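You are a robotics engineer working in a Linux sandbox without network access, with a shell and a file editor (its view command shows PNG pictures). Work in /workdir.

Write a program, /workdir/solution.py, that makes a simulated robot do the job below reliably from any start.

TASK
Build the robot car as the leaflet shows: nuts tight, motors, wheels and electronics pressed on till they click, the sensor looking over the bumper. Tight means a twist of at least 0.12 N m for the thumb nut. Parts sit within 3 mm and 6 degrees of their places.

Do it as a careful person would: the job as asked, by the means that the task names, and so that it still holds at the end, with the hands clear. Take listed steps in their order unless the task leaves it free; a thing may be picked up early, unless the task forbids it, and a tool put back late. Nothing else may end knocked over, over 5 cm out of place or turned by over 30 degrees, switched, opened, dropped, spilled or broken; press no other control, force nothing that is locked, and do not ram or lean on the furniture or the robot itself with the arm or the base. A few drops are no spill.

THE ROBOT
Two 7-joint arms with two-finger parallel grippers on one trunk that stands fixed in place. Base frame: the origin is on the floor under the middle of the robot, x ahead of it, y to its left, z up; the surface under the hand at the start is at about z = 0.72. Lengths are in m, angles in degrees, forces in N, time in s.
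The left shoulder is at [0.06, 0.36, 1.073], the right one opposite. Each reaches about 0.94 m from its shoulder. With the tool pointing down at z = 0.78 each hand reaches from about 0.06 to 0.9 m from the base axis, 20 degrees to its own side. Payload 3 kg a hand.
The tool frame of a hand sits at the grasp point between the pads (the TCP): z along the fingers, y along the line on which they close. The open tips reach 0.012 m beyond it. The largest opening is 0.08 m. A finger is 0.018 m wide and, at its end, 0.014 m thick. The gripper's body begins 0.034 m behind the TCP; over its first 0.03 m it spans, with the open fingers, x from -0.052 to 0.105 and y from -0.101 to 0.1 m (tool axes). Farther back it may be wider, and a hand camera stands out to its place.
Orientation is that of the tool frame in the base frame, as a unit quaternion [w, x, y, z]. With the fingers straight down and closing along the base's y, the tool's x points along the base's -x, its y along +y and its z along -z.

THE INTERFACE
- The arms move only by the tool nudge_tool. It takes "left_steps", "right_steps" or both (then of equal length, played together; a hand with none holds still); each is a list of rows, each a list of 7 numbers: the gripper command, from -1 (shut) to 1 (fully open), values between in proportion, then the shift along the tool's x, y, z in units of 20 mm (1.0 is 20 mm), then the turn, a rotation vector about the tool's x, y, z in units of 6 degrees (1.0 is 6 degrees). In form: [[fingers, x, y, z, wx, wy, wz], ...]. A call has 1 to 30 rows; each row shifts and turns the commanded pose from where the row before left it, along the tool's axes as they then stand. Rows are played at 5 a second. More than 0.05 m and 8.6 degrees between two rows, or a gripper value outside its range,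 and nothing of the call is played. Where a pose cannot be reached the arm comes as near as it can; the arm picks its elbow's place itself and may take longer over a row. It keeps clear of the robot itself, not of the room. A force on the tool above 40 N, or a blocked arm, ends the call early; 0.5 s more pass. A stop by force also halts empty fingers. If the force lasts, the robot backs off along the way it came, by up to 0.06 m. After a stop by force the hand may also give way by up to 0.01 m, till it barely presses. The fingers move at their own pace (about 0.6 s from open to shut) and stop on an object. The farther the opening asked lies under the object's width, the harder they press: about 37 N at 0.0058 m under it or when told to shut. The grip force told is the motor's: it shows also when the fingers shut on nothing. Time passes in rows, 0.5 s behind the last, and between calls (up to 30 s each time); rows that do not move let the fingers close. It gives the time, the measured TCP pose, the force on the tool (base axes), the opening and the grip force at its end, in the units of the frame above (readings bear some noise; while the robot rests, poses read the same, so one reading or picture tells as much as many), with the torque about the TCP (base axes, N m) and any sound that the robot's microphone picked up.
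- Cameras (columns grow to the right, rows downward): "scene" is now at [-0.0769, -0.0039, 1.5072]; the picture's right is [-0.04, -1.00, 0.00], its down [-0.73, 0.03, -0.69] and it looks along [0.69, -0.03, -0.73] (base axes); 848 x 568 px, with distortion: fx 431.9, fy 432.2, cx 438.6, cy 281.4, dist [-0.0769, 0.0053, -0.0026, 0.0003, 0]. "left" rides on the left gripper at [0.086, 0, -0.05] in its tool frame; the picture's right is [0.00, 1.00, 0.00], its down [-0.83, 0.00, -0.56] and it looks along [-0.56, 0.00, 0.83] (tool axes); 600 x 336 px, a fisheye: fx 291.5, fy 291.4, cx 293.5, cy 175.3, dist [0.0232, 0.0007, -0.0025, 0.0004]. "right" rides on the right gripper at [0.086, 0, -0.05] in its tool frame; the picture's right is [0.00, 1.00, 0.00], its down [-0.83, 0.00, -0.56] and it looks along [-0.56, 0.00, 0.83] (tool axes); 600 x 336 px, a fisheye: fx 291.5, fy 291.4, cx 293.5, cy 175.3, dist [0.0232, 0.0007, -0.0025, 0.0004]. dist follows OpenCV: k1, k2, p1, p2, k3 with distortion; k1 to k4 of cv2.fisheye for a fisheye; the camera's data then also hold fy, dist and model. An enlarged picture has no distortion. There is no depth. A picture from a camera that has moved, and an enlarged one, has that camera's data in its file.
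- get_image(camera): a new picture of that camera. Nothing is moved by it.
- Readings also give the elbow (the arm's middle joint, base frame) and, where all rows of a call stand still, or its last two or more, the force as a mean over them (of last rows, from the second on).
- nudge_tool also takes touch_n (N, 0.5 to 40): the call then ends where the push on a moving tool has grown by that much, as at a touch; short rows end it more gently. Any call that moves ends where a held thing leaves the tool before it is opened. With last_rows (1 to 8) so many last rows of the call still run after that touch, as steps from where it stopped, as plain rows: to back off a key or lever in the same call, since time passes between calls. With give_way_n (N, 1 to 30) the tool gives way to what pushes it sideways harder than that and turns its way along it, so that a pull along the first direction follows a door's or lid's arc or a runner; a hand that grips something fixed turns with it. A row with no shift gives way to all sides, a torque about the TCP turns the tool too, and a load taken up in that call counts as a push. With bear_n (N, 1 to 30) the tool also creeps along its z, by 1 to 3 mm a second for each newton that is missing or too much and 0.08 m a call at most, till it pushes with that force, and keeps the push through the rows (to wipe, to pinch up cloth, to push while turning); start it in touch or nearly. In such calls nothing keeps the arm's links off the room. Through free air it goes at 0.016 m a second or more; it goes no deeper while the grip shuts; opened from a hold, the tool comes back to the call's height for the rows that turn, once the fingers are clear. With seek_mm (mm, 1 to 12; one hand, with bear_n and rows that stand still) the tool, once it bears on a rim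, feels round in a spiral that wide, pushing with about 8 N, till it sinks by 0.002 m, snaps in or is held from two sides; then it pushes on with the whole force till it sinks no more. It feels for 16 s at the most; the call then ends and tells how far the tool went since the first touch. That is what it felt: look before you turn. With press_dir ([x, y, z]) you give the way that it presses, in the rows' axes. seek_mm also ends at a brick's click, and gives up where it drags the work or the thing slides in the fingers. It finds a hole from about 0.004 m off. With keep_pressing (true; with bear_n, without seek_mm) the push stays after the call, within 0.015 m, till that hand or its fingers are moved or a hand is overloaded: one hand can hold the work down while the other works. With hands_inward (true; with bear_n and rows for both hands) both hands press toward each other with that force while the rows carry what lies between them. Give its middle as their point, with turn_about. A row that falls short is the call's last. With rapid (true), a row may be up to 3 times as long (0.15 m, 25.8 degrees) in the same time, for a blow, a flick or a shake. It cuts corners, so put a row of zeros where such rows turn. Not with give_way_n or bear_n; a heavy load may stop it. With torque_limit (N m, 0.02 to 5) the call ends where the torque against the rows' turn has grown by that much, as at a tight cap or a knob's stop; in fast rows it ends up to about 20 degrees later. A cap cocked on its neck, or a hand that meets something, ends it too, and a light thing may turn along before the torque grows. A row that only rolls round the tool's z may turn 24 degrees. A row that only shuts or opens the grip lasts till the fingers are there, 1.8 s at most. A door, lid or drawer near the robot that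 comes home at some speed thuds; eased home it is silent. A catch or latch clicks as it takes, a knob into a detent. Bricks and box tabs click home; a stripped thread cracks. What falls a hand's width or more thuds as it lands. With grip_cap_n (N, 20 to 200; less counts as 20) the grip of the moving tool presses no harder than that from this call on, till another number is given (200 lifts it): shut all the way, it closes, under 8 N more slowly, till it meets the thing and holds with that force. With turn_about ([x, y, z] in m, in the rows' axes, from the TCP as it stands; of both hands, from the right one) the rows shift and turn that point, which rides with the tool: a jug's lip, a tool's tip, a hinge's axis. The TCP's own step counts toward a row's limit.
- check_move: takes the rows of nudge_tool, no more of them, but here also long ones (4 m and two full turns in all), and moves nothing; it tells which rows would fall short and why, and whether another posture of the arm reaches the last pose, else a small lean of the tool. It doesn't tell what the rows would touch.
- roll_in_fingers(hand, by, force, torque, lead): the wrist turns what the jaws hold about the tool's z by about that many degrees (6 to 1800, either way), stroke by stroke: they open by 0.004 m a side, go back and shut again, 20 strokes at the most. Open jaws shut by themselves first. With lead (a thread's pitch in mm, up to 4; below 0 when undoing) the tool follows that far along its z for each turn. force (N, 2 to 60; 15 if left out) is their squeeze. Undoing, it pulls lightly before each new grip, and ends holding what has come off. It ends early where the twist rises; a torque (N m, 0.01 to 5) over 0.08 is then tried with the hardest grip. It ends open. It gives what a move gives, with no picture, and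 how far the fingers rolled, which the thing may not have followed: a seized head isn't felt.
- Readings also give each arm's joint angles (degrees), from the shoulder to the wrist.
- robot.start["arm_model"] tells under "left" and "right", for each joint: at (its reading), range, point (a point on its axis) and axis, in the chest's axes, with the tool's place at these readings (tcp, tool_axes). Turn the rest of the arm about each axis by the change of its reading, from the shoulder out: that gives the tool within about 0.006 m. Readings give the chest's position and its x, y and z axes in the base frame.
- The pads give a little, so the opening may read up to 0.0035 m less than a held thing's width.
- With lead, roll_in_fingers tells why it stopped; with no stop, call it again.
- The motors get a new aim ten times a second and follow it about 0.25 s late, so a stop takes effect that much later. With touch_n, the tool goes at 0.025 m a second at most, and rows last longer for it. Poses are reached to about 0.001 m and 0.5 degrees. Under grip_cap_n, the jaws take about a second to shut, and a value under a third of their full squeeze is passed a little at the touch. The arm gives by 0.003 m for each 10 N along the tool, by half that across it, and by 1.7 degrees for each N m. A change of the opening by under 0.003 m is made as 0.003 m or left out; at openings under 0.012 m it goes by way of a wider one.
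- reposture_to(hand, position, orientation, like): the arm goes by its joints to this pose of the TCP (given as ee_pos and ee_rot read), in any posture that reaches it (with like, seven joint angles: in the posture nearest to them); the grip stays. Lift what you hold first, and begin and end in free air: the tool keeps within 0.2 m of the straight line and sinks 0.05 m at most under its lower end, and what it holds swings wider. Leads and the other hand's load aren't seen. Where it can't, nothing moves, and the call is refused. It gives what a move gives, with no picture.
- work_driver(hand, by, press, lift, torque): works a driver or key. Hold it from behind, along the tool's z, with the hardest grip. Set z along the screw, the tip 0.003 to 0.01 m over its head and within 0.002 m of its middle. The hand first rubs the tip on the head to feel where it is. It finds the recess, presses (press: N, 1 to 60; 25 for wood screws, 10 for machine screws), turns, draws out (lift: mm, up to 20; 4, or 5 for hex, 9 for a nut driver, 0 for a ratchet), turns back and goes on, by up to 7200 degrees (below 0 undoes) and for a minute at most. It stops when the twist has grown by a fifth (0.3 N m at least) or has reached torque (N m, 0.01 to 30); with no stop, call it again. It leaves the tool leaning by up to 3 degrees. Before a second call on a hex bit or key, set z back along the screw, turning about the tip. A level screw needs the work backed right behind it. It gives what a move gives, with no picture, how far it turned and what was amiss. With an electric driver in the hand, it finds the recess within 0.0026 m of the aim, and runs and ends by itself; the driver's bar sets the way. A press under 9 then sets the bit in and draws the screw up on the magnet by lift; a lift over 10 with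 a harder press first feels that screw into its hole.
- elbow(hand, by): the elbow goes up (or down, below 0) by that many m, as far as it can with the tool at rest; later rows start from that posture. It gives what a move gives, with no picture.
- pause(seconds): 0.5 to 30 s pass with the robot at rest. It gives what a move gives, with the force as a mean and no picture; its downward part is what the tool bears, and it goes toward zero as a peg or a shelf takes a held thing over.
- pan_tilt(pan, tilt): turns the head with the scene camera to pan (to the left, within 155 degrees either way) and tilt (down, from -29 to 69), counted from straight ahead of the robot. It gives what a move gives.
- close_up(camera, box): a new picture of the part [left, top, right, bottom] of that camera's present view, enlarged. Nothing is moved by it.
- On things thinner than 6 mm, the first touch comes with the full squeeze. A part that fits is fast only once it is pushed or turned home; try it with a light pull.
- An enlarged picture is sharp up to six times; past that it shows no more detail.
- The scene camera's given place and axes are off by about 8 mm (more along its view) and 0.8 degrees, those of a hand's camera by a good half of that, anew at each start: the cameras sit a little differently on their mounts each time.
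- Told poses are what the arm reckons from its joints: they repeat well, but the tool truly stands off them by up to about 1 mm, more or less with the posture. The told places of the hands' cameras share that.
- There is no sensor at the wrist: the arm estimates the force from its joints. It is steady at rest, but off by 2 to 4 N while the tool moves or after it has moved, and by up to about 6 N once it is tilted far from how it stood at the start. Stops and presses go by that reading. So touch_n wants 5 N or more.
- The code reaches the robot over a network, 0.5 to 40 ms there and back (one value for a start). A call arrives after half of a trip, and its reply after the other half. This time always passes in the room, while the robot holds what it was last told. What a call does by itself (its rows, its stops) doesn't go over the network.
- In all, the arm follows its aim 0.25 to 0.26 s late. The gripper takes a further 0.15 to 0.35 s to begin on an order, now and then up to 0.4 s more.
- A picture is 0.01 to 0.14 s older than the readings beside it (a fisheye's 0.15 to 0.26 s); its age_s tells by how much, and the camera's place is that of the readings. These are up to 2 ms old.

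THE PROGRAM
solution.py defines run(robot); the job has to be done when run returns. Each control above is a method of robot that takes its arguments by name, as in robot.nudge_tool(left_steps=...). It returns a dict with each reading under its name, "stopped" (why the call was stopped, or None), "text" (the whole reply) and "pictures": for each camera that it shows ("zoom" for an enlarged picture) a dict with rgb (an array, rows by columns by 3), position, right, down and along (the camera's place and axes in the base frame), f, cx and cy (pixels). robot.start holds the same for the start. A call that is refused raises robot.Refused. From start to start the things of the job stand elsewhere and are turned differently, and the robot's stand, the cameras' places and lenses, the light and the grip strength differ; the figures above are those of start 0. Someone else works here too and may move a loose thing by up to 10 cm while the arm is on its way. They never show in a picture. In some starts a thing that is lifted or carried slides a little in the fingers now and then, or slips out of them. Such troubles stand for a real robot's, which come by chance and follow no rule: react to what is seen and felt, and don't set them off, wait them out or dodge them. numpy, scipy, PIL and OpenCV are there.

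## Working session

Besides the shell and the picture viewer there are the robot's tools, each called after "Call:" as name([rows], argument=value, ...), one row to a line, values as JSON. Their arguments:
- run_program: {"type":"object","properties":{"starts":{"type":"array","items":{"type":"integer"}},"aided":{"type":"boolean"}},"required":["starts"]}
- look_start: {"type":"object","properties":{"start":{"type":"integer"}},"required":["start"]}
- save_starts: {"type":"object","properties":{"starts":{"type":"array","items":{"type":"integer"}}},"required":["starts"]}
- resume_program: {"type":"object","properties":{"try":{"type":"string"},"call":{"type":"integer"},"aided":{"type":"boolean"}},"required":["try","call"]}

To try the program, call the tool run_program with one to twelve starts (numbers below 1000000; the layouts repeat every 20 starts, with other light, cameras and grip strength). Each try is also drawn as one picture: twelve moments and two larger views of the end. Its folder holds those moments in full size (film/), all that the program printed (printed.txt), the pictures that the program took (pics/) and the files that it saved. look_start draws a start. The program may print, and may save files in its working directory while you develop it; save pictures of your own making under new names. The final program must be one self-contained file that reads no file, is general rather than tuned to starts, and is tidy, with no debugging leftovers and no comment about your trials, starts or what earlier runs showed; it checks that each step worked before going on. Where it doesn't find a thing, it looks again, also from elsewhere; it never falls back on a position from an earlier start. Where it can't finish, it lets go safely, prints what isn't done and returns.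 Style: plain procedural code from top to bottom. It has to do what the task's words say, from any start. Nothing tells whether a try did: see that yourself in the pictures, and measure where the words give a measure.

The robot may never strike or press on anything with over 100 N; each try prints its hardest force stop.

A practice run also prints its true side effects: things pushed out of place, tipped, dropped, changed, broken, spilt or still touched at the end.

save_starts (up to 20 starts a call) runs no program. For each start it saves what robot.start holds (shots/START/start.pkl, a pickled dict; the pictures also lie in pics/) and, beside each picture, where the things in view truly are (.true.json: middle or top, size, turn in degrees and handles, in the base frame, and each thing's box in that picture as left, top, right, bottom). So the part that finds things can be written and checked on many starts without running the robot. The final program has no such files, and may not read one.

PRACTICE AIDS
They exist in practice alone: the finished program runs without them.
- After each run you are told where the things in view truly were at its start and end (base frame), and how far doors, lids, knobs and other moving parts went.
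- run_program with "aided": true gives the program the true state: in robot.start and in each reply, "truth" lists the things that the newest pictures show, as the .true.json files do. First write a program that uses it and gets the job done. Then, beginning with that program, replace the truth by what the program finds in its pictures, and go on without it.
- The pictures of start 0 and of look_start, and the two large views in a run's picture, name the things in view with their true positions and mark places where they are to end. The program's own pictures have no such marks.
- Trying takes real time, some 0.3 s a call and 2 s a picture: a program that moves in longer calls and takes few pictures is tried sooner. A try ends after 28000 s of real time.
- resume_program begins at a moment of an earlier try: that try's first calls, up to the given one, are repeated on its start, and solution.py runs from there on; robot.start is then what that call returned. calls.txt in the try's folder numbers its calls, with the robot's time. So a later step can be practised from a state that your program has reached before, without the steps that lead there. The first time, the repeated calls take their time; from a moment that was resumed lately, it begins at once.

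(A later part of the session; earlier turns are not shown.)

Call:
run_program(starts=[71,72], aided=true)

```text
start 71: the program ran to its end; ended at 764 s after 250 calls; force stops 0; side effects: none; picture: runs/029_start71/film.png
truly, at the start (base frame, m): battery pack middle [0.622, 0.145, 0.749], turned -90.0 degrees; bumper bar middle [0.477, 0.115, 0.747], turned -90.0 degrees; upper deck middle [0.545, -0.378, 0.749], turned -90.0 degrees; deck spacer middle [0.622, 0.065, 0.753], turned -90.0 degrees; deck spacer middle [0.592, 0.02, 0.753], turned -90.0 degrees; deck spacer middle [0.562, 0.065, 0.753], turned -90.0 degrees; deck spacer middle [0.532, 0.02, 0.753], turned -90.0 degrees; red banded motor middle [0.712, 0.075, 0.751], turned -90.0 degrees; car wheel middle [0.711, 0.158, 0.773], turned -180.0 degrees; blue banded motor middle [0.712, -0.295, 0.751], turned -90.0 degrees; car wheel middle [0.711, -0.378, 0.773], turned 0.0 degrees; thumb nut middle [0.485, -0.032, 0.745], turned -90.0 degrees; thumb nut middle [0.485, -0.084, 0.745], turned -90.0 degrees; thumb nut middle [0.485, -0.136, 0.745], turned -90.0 degrees; thumb nut middle [0.485, -0.188, 0.745], turned -90.0 degrees; control board middle [0.602, -0.28, 0.752], turned -90.0 degrees
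truly, at the end (base frame, m): battery pack middle [0.622, 0.145, 0.749], turned -90.0 degrees; bumper bar middle [0.477, 0.115, 0.747], turned -90.0 degrees; upper deck middle [0.545, -0.378, 0.749], turned -90.0 degrees; deck spacer middle [0.622, 0.065, 0.753], turned -90.0 degrees; deck spacer middle [0.592, 0.02, 0.753], turned -90.0 degrees; deck spacer middle [0.562, 0.065, 0.753], turned -90.0 degrees; deck spacer middle [0.467, 0.02, 0.753], turned 152.0 degrees; red banded motor middle [0.712, 0.075, 0.751], turned -90.0 degrees; car wheel middle [0.711, 0.158, 0.773], turned 180.0 degrees; blue banded motor middle [0.705, -0.228, 0.751], turned -94.0 degrees; car wheel middle [0.711, -0.378, 0.773], turned 0.0 degrees; thumb nut middle [0.457, -0.03, 0.745], turned -90.0 degrees; thumb nut middle [0.485, -0.084, 0.745], turned -90.0 degrees; thumb nut middle [0.485, -0.136, 0.745], turned -90.0 degrees; thumb nut middle [0.485, -0.188, 0.745], turned -90.0 degrees; control board middle [0.602, -0.28, 0.752], turned -90.0 degrees

start 72: the program ran to its end; ended at 46 s after 19 calls; force stops 0; side effects: none; picture: runs/029_start72/film.png
truly, at the start (base frame, m): battery pack middle [0.722, 0.145, 0.749], turned -90.0 degrees; bumper bar middle [0.577, 0.115, 0.747], turned -90.0 degrees; upper deck middle [0.645, -0.378, 0.749], turned -90.0 degrees; deck spacer middle [0.722, 0.065, 0.753], turned -90.0 degrees; deck spacer middle [0.692, 0.02, 0.753], turned -90.0 degrees; deck spacer middle [0.662, 0.065, 0.753], turned -90.0 degrees; deck spacer middle [0.632, 0.02, 0.753], turned -90.0 degrees; red banded motor middle [0.812, 0.075, 0.751], turned -90.0 degrees; car wheel middle [0.811, 0.158, 0.773], turned -180.0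 degrees; blue banded motor middle [0.812, -0.295, 0.751], turned -90.0 degrees; car wheel middle [0.811, -0.378, 0.773], turned 0.0 degrees; thumb nut middle [0.585, -0.032, 0.745], turned -90.0 degrees; thumb nut middle [0.585, -0.084, 0.745], turned -90.0 degrees; thumb nut middle [0.585, -0.136, 0.745], turned -90.0 degrees; thumb nut middle [0.585, -0.188, 0.745], turned -90.0 degrees; control board middle [0.702, -0.28, 0.752], turned -90.0 degrees
truly, at the end (base frame, m): battery pack middle [0.722, 0.145, 0.749], turned -90.0 degrees; bumper bar middle [0.577, 0.115, 0.747], turned -90.0 degrees; upper deck middle [0.645, -0.378, 0.749], turned -90.0 degrees; deck spacer middle [0.722, 0.065, 0.753], turned -90.0 degrees; deck spacer middle [0.692, 0.02, 0.753], turned -90.0 degrees; deck spacer middle [0.662, 0.065, 0.753], turned -90.0 degrees; deck spacer middle [0.632, 0.02, 0.753], turned -90.0 degrees; red banded motor middle [0.812, 0.075, 0.751], turned -90.0 degrees; car wheel middle [0.811, 0.158, 0.773], turned -180.0 degrees; blue banded motor middle [0.812, -0.295, 0.751], turned -90.0 degrees; car wheel middle [0.811, -0.378, 0.773], turned 0.0 degrees; thumb nut middle [0.585, -0.032, 0.745], turned -90.0 degrees; thumb nut middle [0.585, -0.084, 0.745], turned -90.0 degrees; thumb nut middle [0.585, -0.136, 0.745], turned -90.0 degrees; thumb nut middle [0.585, -0.188, 0.745], turned -90.0 degrees; control board middle [0.702, -0.28, 0.752], turned -90.0 degrees
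EXCEPTION at step cal the left hand did not get through: out of reach
```

```bash
cd /workdir; ls; ls runs | tail -8; wc -l src/*; cat dev/l.sh; cat dev/mk.sh
```

```text
dev
pics
runs
shots
solution.py
src
start0
026_start8
027_start64
027_start67
027_start69
027_start70
028_start64
029_start71
029_start72
  289 src/a_shapes.py
   61 src/a_zparts.py
  199 src/b_vision.py
  199 src/c_robot.py
  358 src/d_find.py
  190 src/e_plan.py
  182 src/f_handle.py
   63 src/g_run.py
 1541 total
#!/bin/bash
cd /workdir; grep -v "'touch_n': 9.*g0" ${2:-$(ls -d runs/* | tail -1)}/log.txt | sed 's/ M\[[^]]*\]//; s/  */ /g; s/\[ /[/g; s/ \]/]/g; s/nudge //' | cut -c1-${1:-150}
#!/bin/bash
# usage: mk.sh 'python statements appended'
cd /workdir; cat src/[a-y]_*.py dev/z_dev.py > solution.py; echo "$1" >> solution.py; python -c "exec(open('solution.py').read())"
```

```bash
cd /workdir; dev/l.sh 200 runs/029_start71 | head -150; echo ------; dev/l.sh 200 runs/029_start72 | head -60
```

```text
 #20 {'touch_n': 6} [18.42 -9.87 16.16] F[-2. -1.3 -1.7] w19.5 g0.0 stopped in row 15: touch
 #21 {'bear_n': 4} [18.32 -10.07 16.16] F[-2.6 -0.4 3.4] w19.7 g0.4 
 feel left 768.20 seen 764.25
 #39 {'touch_n': 6} [7.6 0.27 12.] F[0.1 -0.9 0.] w20.4 g0.1 stopped in row 11: touch
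 #40 {'bear_n': 4} [7.7 0.27 11.9] F[-1.1 -1.7 3.7] w20.4 g0.1 
 feel right 768.10 seen 760.01
 car [631.42 -109.67 768.15 0. 0. -0.] 
 left mount [-1.33 1.32 -5.66 0.01 -0.46 -0.09] 
 right mount [-2.37 -1.04 -1.87 -0.34 -0.36 -0.35] 
 scene mount [4.78 -3.52 4.62 0.39 0.19 0.54]
 parts deck [-86 -268 0]; wheel [80 -268 -179]; wheel [80 268 0]; battery [-9 255 0]; board [-29 -170 0]; shield [-129 -170 0]; bumper [-154 225 0]; red motor [81 185 0]; blue motor [81 -185 0]; servo
== state 0 at call 44 t=100.3
{'stopped': None, 'text': 'every row is in reach', 'every row is in reach': '', 'pictures': {}}
probe -160 130 0 50 cam up z [-0.8 0. -0.6] st 611 every row is in reach
probe -160 130 0 -30 cam down z [0.5 0. -0.9] st 409 every row is in reach
probe -160 130 45 50 cam up z [-0.5 -0.5 -0.6] st 511 every row is in reach
probe -160 130 45 -30 cam down z [0.4 0.4 -0.9] st 464 every row is in reach
probe -160 130 135 50 cam up z [0.5 -0.5 -0.6] st 403 left hand would fall short: row 15, 16, 17, 18 (row 15: joint 2, 7 at its end (1 is at the shoulder); short by 0.029 m and 13.0 degrees; another p
probe -160 130 135 -30 cam down z [-0.4 0.4 -0.9] st 568 every row is in reach
probe -160 130 180 50 cam up z [0.8 -0. -0.6] st 400 every row is in reach
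probe -160 130 180 -30 cam down z [-0.5 0. -0.9] st 546 every row is in reach
probe -160 130 225 50 cam up z [0.5 0.5 -0.6] st 484 every row is in reach
probe -160 130 225 -30 cam down z [-0.4 -0.4 -0.9] st 482 every row is in reach
probe -160 130 270 50 cam up z [0. 0.8 -0.6] st 591 every row is in reach
probe -160 130 270 -30 cam down z [-0. -0.5 -0.9] st 418 every row is in reach
probe -160 130 315 50 cam up z [-0.5 0.5 -0.6] st 645 every row is in reach
probe -160 130 315 -30 cam down z [0.4 -0.4 -0.9] st 397 every row is in reach
probe 60 180 0 -30 cam down z [0.5 0. -0.9] st 551 every row is in reach
probe 60 180 45 50 cam up z [-0.5 -0.5 -0.6] st 701 every row is in reach
probe 60 180 45 -30 cam down z [0.4 0.4 -0.9] st 595 every row is in reach
probe 60 180 90 50 cam up z [-0. -0.8 -0.6] st 587 every row is in reach
probe 60 180 180 50 cam up z [0.8 -0. -0.6] st 538 every row is in reach
probe 60 180 225 50 cam up z [0.5 0.5 -0.6] st 597 every row is in reach
probe 60 180 225 -30 cam down z [-0.4 -0.4 -0.9] st 662 every row is in reach
probe 60 180 270 50 cam up z [0. 0.8 -0.6] st 711 every row is in reach
probe 60 180 270 -30 cam down z [-0. -0.5 -0.9] st 589 every row is in reach
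probe 60 180 315 -30 cam down z [0.4 -0.4 -0.9] st 549 every row is in reach
probe -140 260 0 50 cam up z [-0.8 0. -0.6] st 578 every row is in reach
probe -140 260 0 -30 cam down z [0.5 0. -0.9] st 353 every row is in reach
probe -140 260 45 50 cam up z [-0.5 -0.5 -0.6] st 496 every row is in reach
probe -140 260 45 -30 cam down z [0.4 0.4 -0.9] st 393 every row is in reach
probe -140 260 90 50 cam up z [-0. -0.8 -0.6] st 389 every row is in reach
probe -140 260 135 -30 cam down z [-0.4 0.4 -0.9] st 510 every row is in reach
probe -140 260 180 50 cam up z [0.8 -0. -0.6] st 349 every row is in reach
probe -140 260 180 -30 cam down z [-0.5 0. -0.9] st 506 every row is in reach
probe -140 260 225 50 cam up z [0.5 0.5 -0.6] st 403 every row is in reach
probe -140 260 225 -30 cam down z [-0.4 -0.4 -0.9] st 452 every row is in reach
probe -140 260 270 50 cam up z [0. 0.8 -0.6] st 512 every row is in reach
probe -140 260 270 -30 cam down z [-0. -0.5 -0.9] st 384 every row is in reach
probe -140 260 315 50 cam up z [-0.5 0.5 -0.6] st 585 every row is in reach
probe -140 260 315 -30 cam down z [0.4 -0.4 -0.9] st 351 every row is in reach
== state d0 at call 82 t=100.3
 measure spacer [-1.22 -0.08 0.78 -0. 0.08 0.] [0.84, 0.73]
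 held spacer [-0.29 0.27 0.15 -0.1 3.1 0.04] [0.73] w11.5 
 took spacer left facing -0 tilt 30 at [0. 0. 27.] stretch 446
dropped spacer
 parts deck [-86 -268 0]; wheel [80 -268 -179]; wheel [80 268 -1]; battery [-9 255 0]; board [-29 -170 0]; shield [-129 -170 0]; bumper [-154 225 0]; red motor [81 185 0]; blue motor [81 -185 0]; serv
 lying spacer at [-125. 130. -22.] up [1. -0. 0.01] lean 90 [0.53, 0.72, 0.63] [('deck spacer', [-0.0, -0.0, -0.0], 90)] 6s
 relay spacer left lean 90>0 tool 40>50 w 12.2 to [-165. 130. 4.]
 measure spacer [-1.15 -0.06 1.09 -0.04 0.38 -0.] [0.82, 0.57]
 held spacer [0.73 0.08 -0.41 -0.02 -0.06 -0.03] [0.46] w11.2 
 took spacer left facing 180 tilt 130 at [11. -0. 16.] stretch 426
 held spacer [-0.57 0.06 0.54 -0. 0.19 -0.] [0.75] w11.2 
 #112 {'touch_n': 6} [-170.23 120.46 -11.45] F[1. -0.8 -1.1] w11.2 g37.0 
 lying spacer at [-164. 130. -15.] up [0. 0. 1.] lean 0 [0.62, 0.76, 0.61] [('deck spacer', [-0.0, -1.0, -0.0], 180)] 5s
CASE spacer ends with lean 0
== state d1 at call 120 t=217.6
 measure nut [-1.36 -0.21 0.9 0.08 0.1 -0.] [0.68, 0.72]
 held nut [0.18 -0.29 0.12 0.19 4.41 -0.12] [0.56] w16.8 
 took nut right facing -0 tilt 30 at [0. 0. 18.] stretch 410
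dropped nut
 parts deck [-86 -268 0]; wheel [80 -268 -179]; wheel [80 268 -1]; battery [-9 255 0]; board [-29 -170 0]; shield [-129 -170 0]; bumper [-154 225 0]; red motor [81 185 0]; blue motor [81 -185 0]; serv
 lying nut at [-175. 80. -23.] up [0. 0. 1.] lean 0 [0.52, 0.6, 0.56] [('thumb nut', [0.0, -0.0, -0.0], 0)] 4s
CASE nut ends with lean 0
== state d2 at call 141 t=278.4
 measure servo [-1.14 0.9 1.36 0.55 -0.02 0.96] [0.5, 0.47]
 held servo [-0.01 0.1 -0.05 -0.09 -0.22 0.13] [0.51] w30.8 
 took servo left facing -90 tilt 30 at [0. 0. 28.] stretch 428
dropped servo
 parts deck [-86 -268 0]; wheel [80 -268 -179]; wheel [80 268 -1]; battery [-9 255 0]; board [-29 -170 0]; shield [-129 -170 0]; bumper [-154 225 0]; red motor [81 185 0]; blue motor [81 -185 0]; sens
 lying servo at [-129. 268. -22.] up [0.01 1. 0.] lean 90 [0.51, 0.54, 0.44] [] 43s
TROUBLE no hand can bring the servo to its place
 parts deck [-86 -268 0]; wheel [80 -268 -179]; wheel [80 268 -1]; battery [-9 255 0]; board [-29 -170 0]; shield [-129 -170 0]; bumper [-154 225 0]; red motor [81 185 0]; blue motor [81 -185 0]; sens
 lying servo at [-129. 268. -22.] up [0.01 1. 0.] lean 90 [0.49, 0.55, 0.39] [] 55s
TROUBLE no hand can bring the servo to its place
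 parts deck [-86 -268 0]; wheel [80 -268 -179]; wheel [80 268 -1]; battery [-9 255 0]; board [-29 -170 0]; shield [-129 -170 0]; bumper [-154 225 0]; red motor [81 185 0]; blue motor [81 -185 0]; sens
 lying servo at [-129. 268. -22.] up [0.02 1. 0.] lean 90 [0.49, 0.51, 0.41] [] 52s
TROUBLE no hand can bring the servo to its place
== state d3 at call 179 t=466.2
 measure blue motor [-0.65 0.57 0.82 -0.29 -0.01 0.63] [0.8, 0.77]
 held blue motor [-0.34 -0.44 0.3 0.25 0.33 -0.16] [0.72] w60.6 
 took blue motor right facing -90 tilt 20 at [0. 0. 21.] stretch 588
dropped blue motor
 parts deck [-86 -268 0]; wheel [80 -268 -179]; wheel [80 268 -1]; battery [-9 255 0]; board [-29 -170 0]; shield [-129 -170 -1]; bumper [-154 225 0]; red motor [81 185 0]; blue motor [74 -118 -4]; se
 lying blue motor at [73. -124. -17.] up [0. 0. 1.] lean 0 [0.71, 0.71, 0.72] [('blue banded motor', [1.0, 6.0, -0.0], 0)] 15s
CASE blue motor ends with lean 0
== state d4 at call 199 t=551.7
case failed wheel back (most recent call last):
 File "solution.py", line 1689, in drops
 hand, G, w = next(o[1:] for o in sorted(opts, key=lambda o: o[0]) if has_room(th, pose_of(th), o[2], o[3] + 10) and has_room(th, goal, o[2], o[3] + 10))
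 ~~~~^^^^^^^^^^^^^^^^^^^^^^^^^^^^^^^^^^^^^^^^^^^^^^^^^^^^^^^^^^^^^^^^^^^^^^^^^^^^^^^^^^^^^^^^^^^^^^^^^^^^^^^^^^^^^^^^^^^^^^^^^^^^^^^^^^^^^^^
StopIteration

== state d5 at call 200 t=572.3
 measure sensor [0.26 1.02 0.08 -0.72 -0.11 0.11] [0.77, 0.69]
 held sensor [-0.67 0.18 0.26 -0.51 0.92 -0.23] [0.72] w46.3 
 took sensor left facing 180 tilt 30 at [2. 0. 27.] stretch 436
dropped sensor
 parts deck [-86 -268 0]; wheel [80 -268 -179]; wheel [80 268 -1]; battery [-9 255 0]; board [-29 -170 0]; shield [-129 -170 0]; bumper [-154 225 0]; red motor [81 185 0]; blue motor [74 -118 -5]; sen
 lying sensor NONE at [-191. -30. -8.] [('thumb nut', [45.0, 3.0, -15.0], 0), ('thumb nut', [45.0, -49.0, -15.0], 0)] 50s
 lying sensor at [-80. 235. -17.] up [1. -0. -0.01] lean 90 [0.54, 0.72, 0.72] [] 21s
 relay sensor right lean 90>0 tool 35>55 w 46.8 to [-90. 255. -23.]
 measure sensor [-0.37 -1.6 1.27 -0.92 0.02 -0.03] [0.79, 0.65]
 held sensor [0.52 -0.25 0.61 0.09 1.19 -0.08] [0.47] w46.1 
 took sensor right facing -0 tilt 55 at [13. 0. 16.] stretch 553
 held sensor [-0.33 -0.04 0.24 -0.04 -1.18 0.08] [0.78] w46.1 
 #237 {'touch_n': 6} [-101.64 261.86 -6.95] F[-2.4 -0.7 0.1] w46.1 g36.9 
 lying sensor at [-87. 254. -13.] up [0. 0. 1.] lean 0 [0.62, 0.63, 0.73] [] 20s
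CASE sensor ends with lean 0
------
 #19 {} [-7.8 4.07 111.29] F[-0.5 0.6 -1.9] w19.8 g0.0 left hand out of reach, approached as far as the arm can: row 5 (row 5: the arm is stretched; short by 0.023 m and 0.0 degrees)
 cars[hand] = now["car"] = calibrate_hand(hand)
 ~~~~~~~~~~~~~~^^^^^^
 File "solution.py", line 844, in calibrate_hand
 rise = feel_plate(hand, car) - car[2, 3]
 ~~~~~~~~~~^^^^^^^^^^^
 File "solution.py", line 1595, in g
 r = f(*a, **k); after(r, *a, **k); return r
 File "solution.py", line 853, in feel_plate
 travel(hand, lifted(over, 25))
 ~~~~~~^^^^^^^^^^^^^^^^^^^^^^^^
 File "solution.py", line 702, in travel
 cross(hand, goal)
 ~~~~~^^^^^^^^^^^^
 File "solution.py", line 688, in cross
 go(hand, *([aloft(start), aloft(goal), goal] if far else [goal]))
 ~~^^^^^^^^^^^^^^^^^^^^^^^^^^^^^^^^^^^^^^^^^^^^^^^^^^^^^^^^^^^^^^^
 File "solution.py", line 676, in go
 raise Trouble(f"the {hand} hand did not get through: {reply['stopped'] or 'out of reach'}")
<run_path>.Trouble: the left hand did not get through: out of reach
```

```bash
cd /workdir; cat src/a_shapes.py src/a_zparts.py
```

```text
"""Builds the robot car of the leaflet.

Every part is a small model of convex pieces. The head camera finds the parts by colour and outline, the hand cameras
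measure them by fitting the models' edges, and a planner picks a grip that can be reached and touches nothing else.
Lengths are in mm and angles in degrees; a pose is a 4 x 4 matrix. In each part's own axes z is up and -x is the
car's front.
"""
import itertools

import cv2
import numpy as np
from numpy.linalg import inv, norm
from scipy.optimize import least_squares
from scipy.spatial import ConvexHull
from scipy.spatial.transform import Rotation

HANDS = ("left", "right")
SIDE = {"left": 1, "right": -1}
UP = np.array([0.0, 0.0, 1.0])
MAT = (-205, 125, -310, 310)  # its edges in the chassis' x and y
LEAFLET_FOOT = 156.0  # the least x of the leaflet, which leans back behind the mat
LEAFLET_SLOPE = 0.42
TABLE = 720.0
PLATE_OVER_MAT = 28.0
MAT_OVER_TABLE = 20.0
OVER_LOOSE_PARTS = 36.0  # the least height over the mat at which a part is carried
CLEARANCE = 98.0  # the height over the chassis at which the fingertips travel

# What is known of the robot and the table at present; filled by run().
now = {}


class Trouble(Exception):
    """A step did not go as it should, and is worth another try."""


class Defeat(Exception):
    """The job cannot be finished."""


# ---------------------------------------------------------------- poses

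def frame(shift=(0, 0, 0), turn=(0, 0, 0)):
    pose = np.eye(4)
    pose[:3, :3] = Rotation.from_rotvec(turn, degrees=True).as_matrix()
    pose[:3, 3] = shift
    return pose


def about(axis, angle):
    return frame(turn=np.eye(3)["xyz".index(axis)] * angle)


def apply(pose, points):
    return np.asarray(points, float) @ pose[:3, :3].T + pose[:3, 3]


def turn_of(pose):
    return Rotation.from_matrix(pose[:3, :3]).as_rotvec(degrees=True)


def placed(pose, position):
    pose = pose.copy()
    pose[:3, 3] = position
    return pose


def stepped(pose, step):
    """The pose shifted by step[:3] and turned by step[3:] about its own origin, both in the outer axes."""
    return placed(frame(turn=step[3:]) @ pose, pose[:3, 3] + step[:3])


def step_between(start, end):
    return np.r_[end[:3, 3] - start[:3, 3], turn_of(end @ inv(start))]


def levelled(pose, height):
    """The pose upright and at that height."""
    return frame(np.r_[pose[:2, 3], height], UP * np.degrees(np.arctan2(pose[1, 0], pose[0, 0])))


def lifted(pose, height):
    return frame(UP * height) @ pose


def lean_of(pose):
    return np.degrees(np.arccos(np.clip(pose[2, 2], -1, 1)))


DOWN = about("y", 180)


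# ---------------------------------------------------------------- shapes

def outline(u0, u1, v0, v1, radius=0.0):
    if not radius:
        return np.array([[u0, v0], [u1, v0], [u1, v1], [u0, v1]], float)
    corners = ((u1 - radius, v1 - radius), (u0 + radius, v1 - radius), (u0 + radius, v0 + radius),
               (u1 - radius, v0 + radius))
    angles = [np.radians(np.linspace(0, 90, 6) + 90 * k) for k in range(4)]
    return np.vstack([corner + radius * np.c_[np.cos(a), np.sin(a)] for corner, a in zip(corners, angles)])


def circle(u, v, radius):
    angles = np.linspace(0, 2 * np.pi, 32 if radius > 4 else 16, endpoint=False)
    return np.c_[u + radius * np.cos(angles), v + radius * np.sin(angles)]


def level(flat, height, axis=2):
    return np.insert(np.asarray(flat, float), axis, height, axis=1)


def prism(flat, low, high, axis=2):
    return np.r_[level(flat, low, axis), level(flat, high, axis)]


def box(x0, x1, y0, y1, z0, z1, radius=0.0):
    return prism(outline(x0, x1, y0, y1, radius), z0, z1)


def bevelled(x0, x1, y0, y1, z0, z1, radius):
    ways = np.array([way for way in itertools.product((-1, 0, 1), repeat=3) if any(way)])
    core = box(x0 + radius, x1 - radius, y0 + radius, y1 - radius, z0 + radius, z1 - radius)
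    return np.vstack(core[:, None] + radius * ways / norm(ways, axis=1)[:, None])


def rod(u, v, profile, axis=2):
    return np.vstack([level(circle(u, v, radius), height, axis) for height, radius in profile])


def pocket(x0, x1, y0, y1, z0, z1):
    """Four walls with a lead-in at the top."""
    walls = []
    for axis, ends, span in ((1, (x0, x1), (y0, y1)), (0, (y0, y1), (x0, x1))):
        for end, inward in zip(ends, (1, -1)):
            section = [(end, z0), (end + 2 * inward, z0), (end + 2 * inward, z1 - 2.5), (end + 0.8 * inward, z1),
                       (end, z1)]
            walls.append(("soft", prism(section, *span, axis)))
    return walls


def mark(flat, height, axis=2, facing=1):
    return "mark", level(flat, height, axis), np.eye(3)[axis] * facing


def build(pieces):
    """Edges and solids of a shape. A 'hard' piece shows its creases, a 'soft' one only its silhouette, a 'plain' one
    shows nothing and only hides, and a 'mark' is a flat outline."""
    edges, solids, corners, wires = [], [], [], []
    for style, points, *facing in pieces:
        if style == "mark":
            edges += [(*a, *b, *facing[0], *facing[0], 1) for a, b in zip(points, np.roll(points, -1, 0))]
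            wires.append(points)
            continue
        hull = ConvexHull(points)
        planes = hull.equations
        solids.append(np.unique(planes.round(5), axis=0))
        corners.append(points[hull.vertices])
        for face, k in itertools.product(range(len(planes)), range(3)):
            other = hull.neighbors[face, k]
            bend = planes[face, :3] @ planes[other, :3]
            if other > face and bend < 0.99995:
                a, b = points[np.delete(hull.simplices[face], k)]
                wires.append(np.linspace(a, b, int(norm(b - a) / 4) + 2))
                if style != "plain":
                    edges.append((*a, *b, *planes[face, :3], *planes[other, :3], style == "hard" and bend < 0.6))
    edges = np.array(edges, float).reshape(-1, 13)
    points = np.unique(np.vstack(wires).round(2), axis=0)
    middle = (points.min(0) + points.max(0)) / 2
    return dict(a=edges[:, :3], b=edges[:, 3:6], faces=(edges[:, 6:9], edges[:, 9:12]), crease=edges[:, 12] > 0,
                solids=solids, corners=corners, points=points, middle=middle,
                radius=norm(points - middle, axis=1).max())


STUDS = [(x, y) for x in (78, -66) for y in (19, -19)]
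STUD_TOP = 37.4


def chassis_shape():
    pieces = [("hard", box(-96, 96, -50, 50, -3.5, 0, 8.3)), mark(circle(-60, 0, 2.7), 0), mark(circle(36, 0, 2.7), 0)]
    pieces += pocket(-53, -10.7, -36.7, 36.7, 0, 5.5)
    for x, y in STUDS:
        pieces += [("soft", rod(x, y, [(27.5, 2.5), (35.65, 2.5), (STUD_TOP, 1.4)])),
                   ("plain", rod(x, y, [(0, 2.3), (27.5, 2.3)])), mark(circle(x, y, 1.4), STUD_TOP + 0.01)]
    for y in (38, -38):
        pieces += pocket(14.5, 81, y - 11.85, y + 11.85, 0, 5.6) + [mark(outline(24, 60, y - 7.5, y + 7.5), 0)]
    pieces += [("soft", rod(-88, y, [(0, 2.45), (6.8, 2.45), (8.8, 1.45)])) for y in (32, -32)]
    return build(pieces)


def motor_shape(side):
    def can(x0, x1, radius, half):
        angles = np.linspace(-1, 1, 7) * np.arcsin(half / radius)
        arc = radius * np.c_[np.sin(angles), np.cos(angles)]
        return "soft", prism(np.r_[arc, -arc] + (0, 11.1), x0, x1, 0)

    shaft = [(side * y, radius) for y, radius in ((13.3, 2.75), (20.8, 2.75), (22.6, 1.75))]
    return build([("soft", prism(outline(-30.5, 5.9, 0, 22.2, 2.6), -9.45, 9.45, 1)),
                  can(5.9, 17.6, 11.1, 8.76), can(17.6, 30.75, 10, 7.74),
                  ("soft", rod(-19.5, 11.1, [(side * 9.45, 4.2), (side * 13.3, 4.2)], 1)),
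                  ("soft", rod(-19.5, 11.1, shaft, 1)), mark(outline(-14, -1, -9.45, 9.45), 22.3)]
                 + [mark(outline(-14, -1, 3, 22.2), 9.55 * s, 1, s) for s in (1, -1)])


def wheel_shape():
    """The hub's bore is on the side of -y."""
    half = [(12.25, 29.7), (11.75, 30.75), (7.95, 32.6)]
    return build([("soft", rod(0, 0, half + [(0, 33.1)] + [(-y, r) for y, r in half], 1))]
                 + [mark(circle(0, 0, radius), 12.8, 1) for radius in (24.8, 22.9)]
                 + [mark(circle(0, 0, radius), -12.8, 1, -1) for radius in (24.8, 21.6, 5.9, 2.8)])


def battery_shape():
    rings = [level(outline(-18.7 + k, 18.7 - k, k, 19.3 - k, 9.6 - k), y, 1)
             for y, k in ((-33.9, 1.2), (-32.7, 0), (32.7, 0), (33.9, 1.2))]
    return build([("soft", np.vstack(rings)), mark(outline(-8.5, 8.5, -22, 22), 19.35)])


def deck_shape():
    pieces = [("hard", box(-84, 84, -28, 28, 0, 3.4, 6))] + pocket(-48.8, -22.2, -8.42, 8.42, 3.4, 10)
    for s in (1, -1):
        pieces += [("soft", box(-55, 55, s * 25.7, s * 28, 3.4, 9.4))]
        pieces += [mark(circle(x, s * 19, 2.83), 3.4) for x in (-72, 72)]
        for x in (0, 52):
            pieces += [("hard", rod(x, s * 19, [(3.4, 2.95), (12.25, 2.95)])),
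                       ("soft", rod(x, s * 19, [(12.25, 1.47), (15.7, 1.47), (17.2, 0.7)]))]
    return build(pieces)


def servo_shape():
    return build([("soft", bevelled(-11.58, 11.58, -6, 6, 0, 22.3, 0.88)),
                  ("soft", bevelled(-15.8, 15.8, -6, 6, 15.46, 18.1, 0.5)),
                  ("hard", rod(-5.5, 0, [(22.3, 5.9), (26, 5.9)])), ("soft", rod(1.15, 0, [(22.3, 2.7), (26, 2.7)])),
                  ("soft", rod(-5.5, 0, [(26, 2.35), (30.1, 2.35), (31.2, 1.48)]))])


def board_shape():
    return build([("hard", box(-30, 30, -24, 24, 0, 1.6, 3)), ("soft", box(-19.3, 19.3, 19.3, 23.75, 1.6, 10)),
                  ("soft", box(-14.25, 14.25, -23.75, -19.3, 1.6, 10)), ("soft", box(22.8, 30.15, -4.4, 4.4, 1.6, 4.8)),
                  mark(outline(-3, 9, -6, 6), 2.9), mark(circle(14, -11, 2.4), 7.6)]
                 + [mark(circle(x, y, 1.75), 1.6) for x in (26, -26) for y in (19, -19)])


def shield_shape():
    return build([("hard", box(-26, 26, -24, 24, 8.2, 9.86, 2.5)), ("soft", box(-17.7, 17.7, 20.2, 22.7, 9.86, 16.2)),
                  ("soft", box(-12.6, 12.6, -22.7, -20.2, 9.86, 16.2)), ("hard", box(-24.9, -16.9, -21, 21, 9.86, 18.9)),
                  ("soft", box(-5, 13, -10, 10, 9.86, 18.7)), ("plain", box(-17, 17, 21.1, 21.8, 0, 8.2)),
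                  ("plain", box(-12, 12, -21.8, -21.1, 0, 8.2))]
                 + [mark(circle(-20.9, y, 1.9), 19) for y in np.arange(-17.5, 18, 7)])


def sensor_shape():
    pieces = [("hard", box(-10, 10.2, -13, 13, 1, 6.3, 3)), ("plain", box(-9, 9, -12, 12, 0, 1)),
              ("hard", box(-0.25, 1.1, -22.2, 22.2, 8.3, 28.9)),
              ("hard", prism(outline(-23.4, 23.4, 7.8, 29.6, 1), 1.1, 4.9, 0))]
    for y in (13, -13):
        pieces += [("soft", rod(y, 18.6, [(-12.2, 8), (-0.25, 8)], 0)), mark(circle(y, 18.6, 6.4), -12.21, 0, -1)]
    return build(pieces)


def spacer_shape():
    return build([("soft", rod(0, 0, [(0, 5.95), (0.3, 6.1), (25.7, 6.1), (26, 5.95)]))]
                 + [mark(circle(0, 0, radius), 13 + s * z, 2, s) for radius, z in ((5.95, 13), (3.65, 13), (2.65, 12.2))
                    for s in (1, -1)])


def nut_shape():
    return build([("hard", rod(0, 0, [(1.7, 8.75), (10.6, 8.75)])), ("hard", rod(0, 0, [(0, 6.3), (1.7, 6.3)])),
                  mark(circle(0, 0, 2.65), 10.6), mark(circle(0, 0, 2.65), 0, 2, -1)])


def finger_shape():
    """The finger on the side of +y, with its pad at y = 0."""
    return build([("plain", box(-9, 9, 0, 14.2, -6.1, 12)), ("plain", box(-10.5, 10.5, 11, 26, -34, -22)),
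                  ("plain", np.r_[level(outline(-9, 9, 8.5, 14.2), -6.1), level(outline(-10.5, 10.5, 18, 26), -22)])])


SHAPES = {
    "chassis": chassis_shape(), "red motor": motor_shape(1), "blue motor": motor_shape(-1), "wheel": wheel_shape(),
    "bumper": build([("hard", box(-6.5, 6.5, -45.9, 45.9, 0, 13.8, 5.2))]
                    + [mark(circle(0, y, 2.94), 13.8) for y in (32, -32)]),
    "battery": battery_shape(), "spacer": spacer_shape(), "deck": deck_shape(),
    "nut": nut_shape(), "servo": servo_shape(), "board": board_shape(), "shield": shield_shape(),
    "sensor": sensor_shape(), "finger": finger_shape(),
    "palm": build([("plain", box(-25, 25, -101, 101, -110, -34)), ("plain", box(-52, -25, -18, 18, -85, -42)),
                   ("plain", box(25, 106, -15, 15, -95, -45)), ("plain", box(-50, 50, -50, 50, -230, -110))]),
    "cradle": build([("plain", box(-26, 26, -20, 20, -33, -18))]),
    "block": build([("plain", box(-22, 22, -17, 17, -7.4, 0))]), "peg": build([("plain", rod(0, 0, [(0, 2), (9, 2)]))]),
}


# ---------------------------------------------------------------- the kit

def across(width, tip, x=0.0):
    """Grips that close along the part's y, as (x of the pads, height of the fingertips, facing, width)."""
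    return [(x, tip, facing, width) for facing in (0, 180)]


def along(width, tip, x=0.0):
    return [(x, tip, facing, width) for facing in (90, -90)]


def all_round(width, tip):
    return [(0.0, tip, facing, width) for facing in range(0, 360, 15)]


# colour, share: the colour that covers at least that share of the part in a picture; band: a second colour.
# period: the turn about the upright after which it looks the same. stands: the height of its origin over the mat.
# lead: how far it goes from where it first meets the car to its seat. rests: how far short of the seat it stays under
# a light push. clicks: it is pressed from there till it clicks. holder: what it waits in or on.
MOTOR = dict(colour="yellow", share=0.25, period=360, stands=0, lead=5.6, rests=1.5, clicks=True,
             grips=along(61.2, 7) + across(18.9, 7) + across(18.9, 14, -5))
PARTS = {
    "chassis": dict(period=360),
    "deck": dict(colour="white", share=0.5, period=360, stands=0, grips=across(56, 1.2), lead=11.4, rests=0),
    "wheel": dict(colour="black", share=0.5, period=180, stands=33, grips=along(66, -7), lead=10, rests=1.5, clicks=True,
                  holder="cradle"),
    "battery": dict(colour="blue", share=0.3, period=180, stands=0, grips=along(37.4, 7) + across(67.8, 7), lead=5.5,
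                    rests=0),
    "board": dict(colour="green", share=0.2, period=360, stands=7.4, grips=across(48, -0.5) + across(47.5, 2), lead=5,
                  rests=1.5, clicks=True, holder="block"),
    "shield": dict(colour="purple", share=0.08, period=360, stands=0, grips=across(45.4, 10.8), lead=5.5, rests=1.3,
                   clicks=True),
    "bumper": dict(colour="black", share=0.6, period=180, stands=0, grips=along(13, 2.5), lead=8.8, rests=0),
    "red motor": dict(MOTOR, band="red"),
    "blue motor": dict(MOTOR, band="blue"),
    "servo": dict(colour="blue", share=0.4, period=360, stands=0, grips=across(12, 9) + along(31.6, 12.8), lead=6.6,
                  rests=1.5, clicks=True),
    "sensor": dict(colour="white", share=0.1, period=360, stands=0, grips=across(46.8, 12, 2), lead=5, rests=1.2,
                   clicks=True),
    "spacer": dict(colour="black", share=0.6, period=1, stands=0, grips=all_round(12.2, 12), lead=STUD_TOP, rests=0,
                   holder="peg"),
    "nut": dict(colour="brass", share=0.25, period=1, stands=0, grips=all_round(17.7, 3), lead=8, rests=5.5),
}
COUNT = {"wheel": 2, "spacer": 4, "nut": 4}

PITCH = 0.8
TIGHT = 0.22  # N m; well over the twist asked for, since the arm only estimates it
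SWING = 36  # the fingers keep off the deck's rails and posts within this turn either way from a nut's seat

# The leaflet's steps: the part, what it goes on, and its seat there.
STEPS = [
    ("red motor", "chassis", frame((47.75, 38, 0))), ("blue motor", "chassis", frame((47.75, -38, 0))),
    ("wheel", "red motor", frame((-19.5, 25.6, 11.1))), ("wheel", "blue motor", frame((-19.5, -25.6, 11.1), UP * 180)),
    ("bumper", "chassis", frame((-88, 0, 0))), ("battery", "chassis", frame((-31.85, 0, 0))),
    *[("spacer", "chassis", frame((x, y, 0))) for x, y in STUDS], ("deck", "chassis", frame((6, 0, 26))),
    *[("nut", "chassis", frame((x, y, 29.4), UP * np.copysign(5.5, y))) for x, y in STUDS],
    ("servo", "deck", frame((-35.5, 0, 3.4))), ("board", "deck", frame((26, 0, 12.25))),
    ("shield", "board", frame((0, 0, 4.55))), ("sensor", "servo", frame((-5.5, 0, 26))),
]
```

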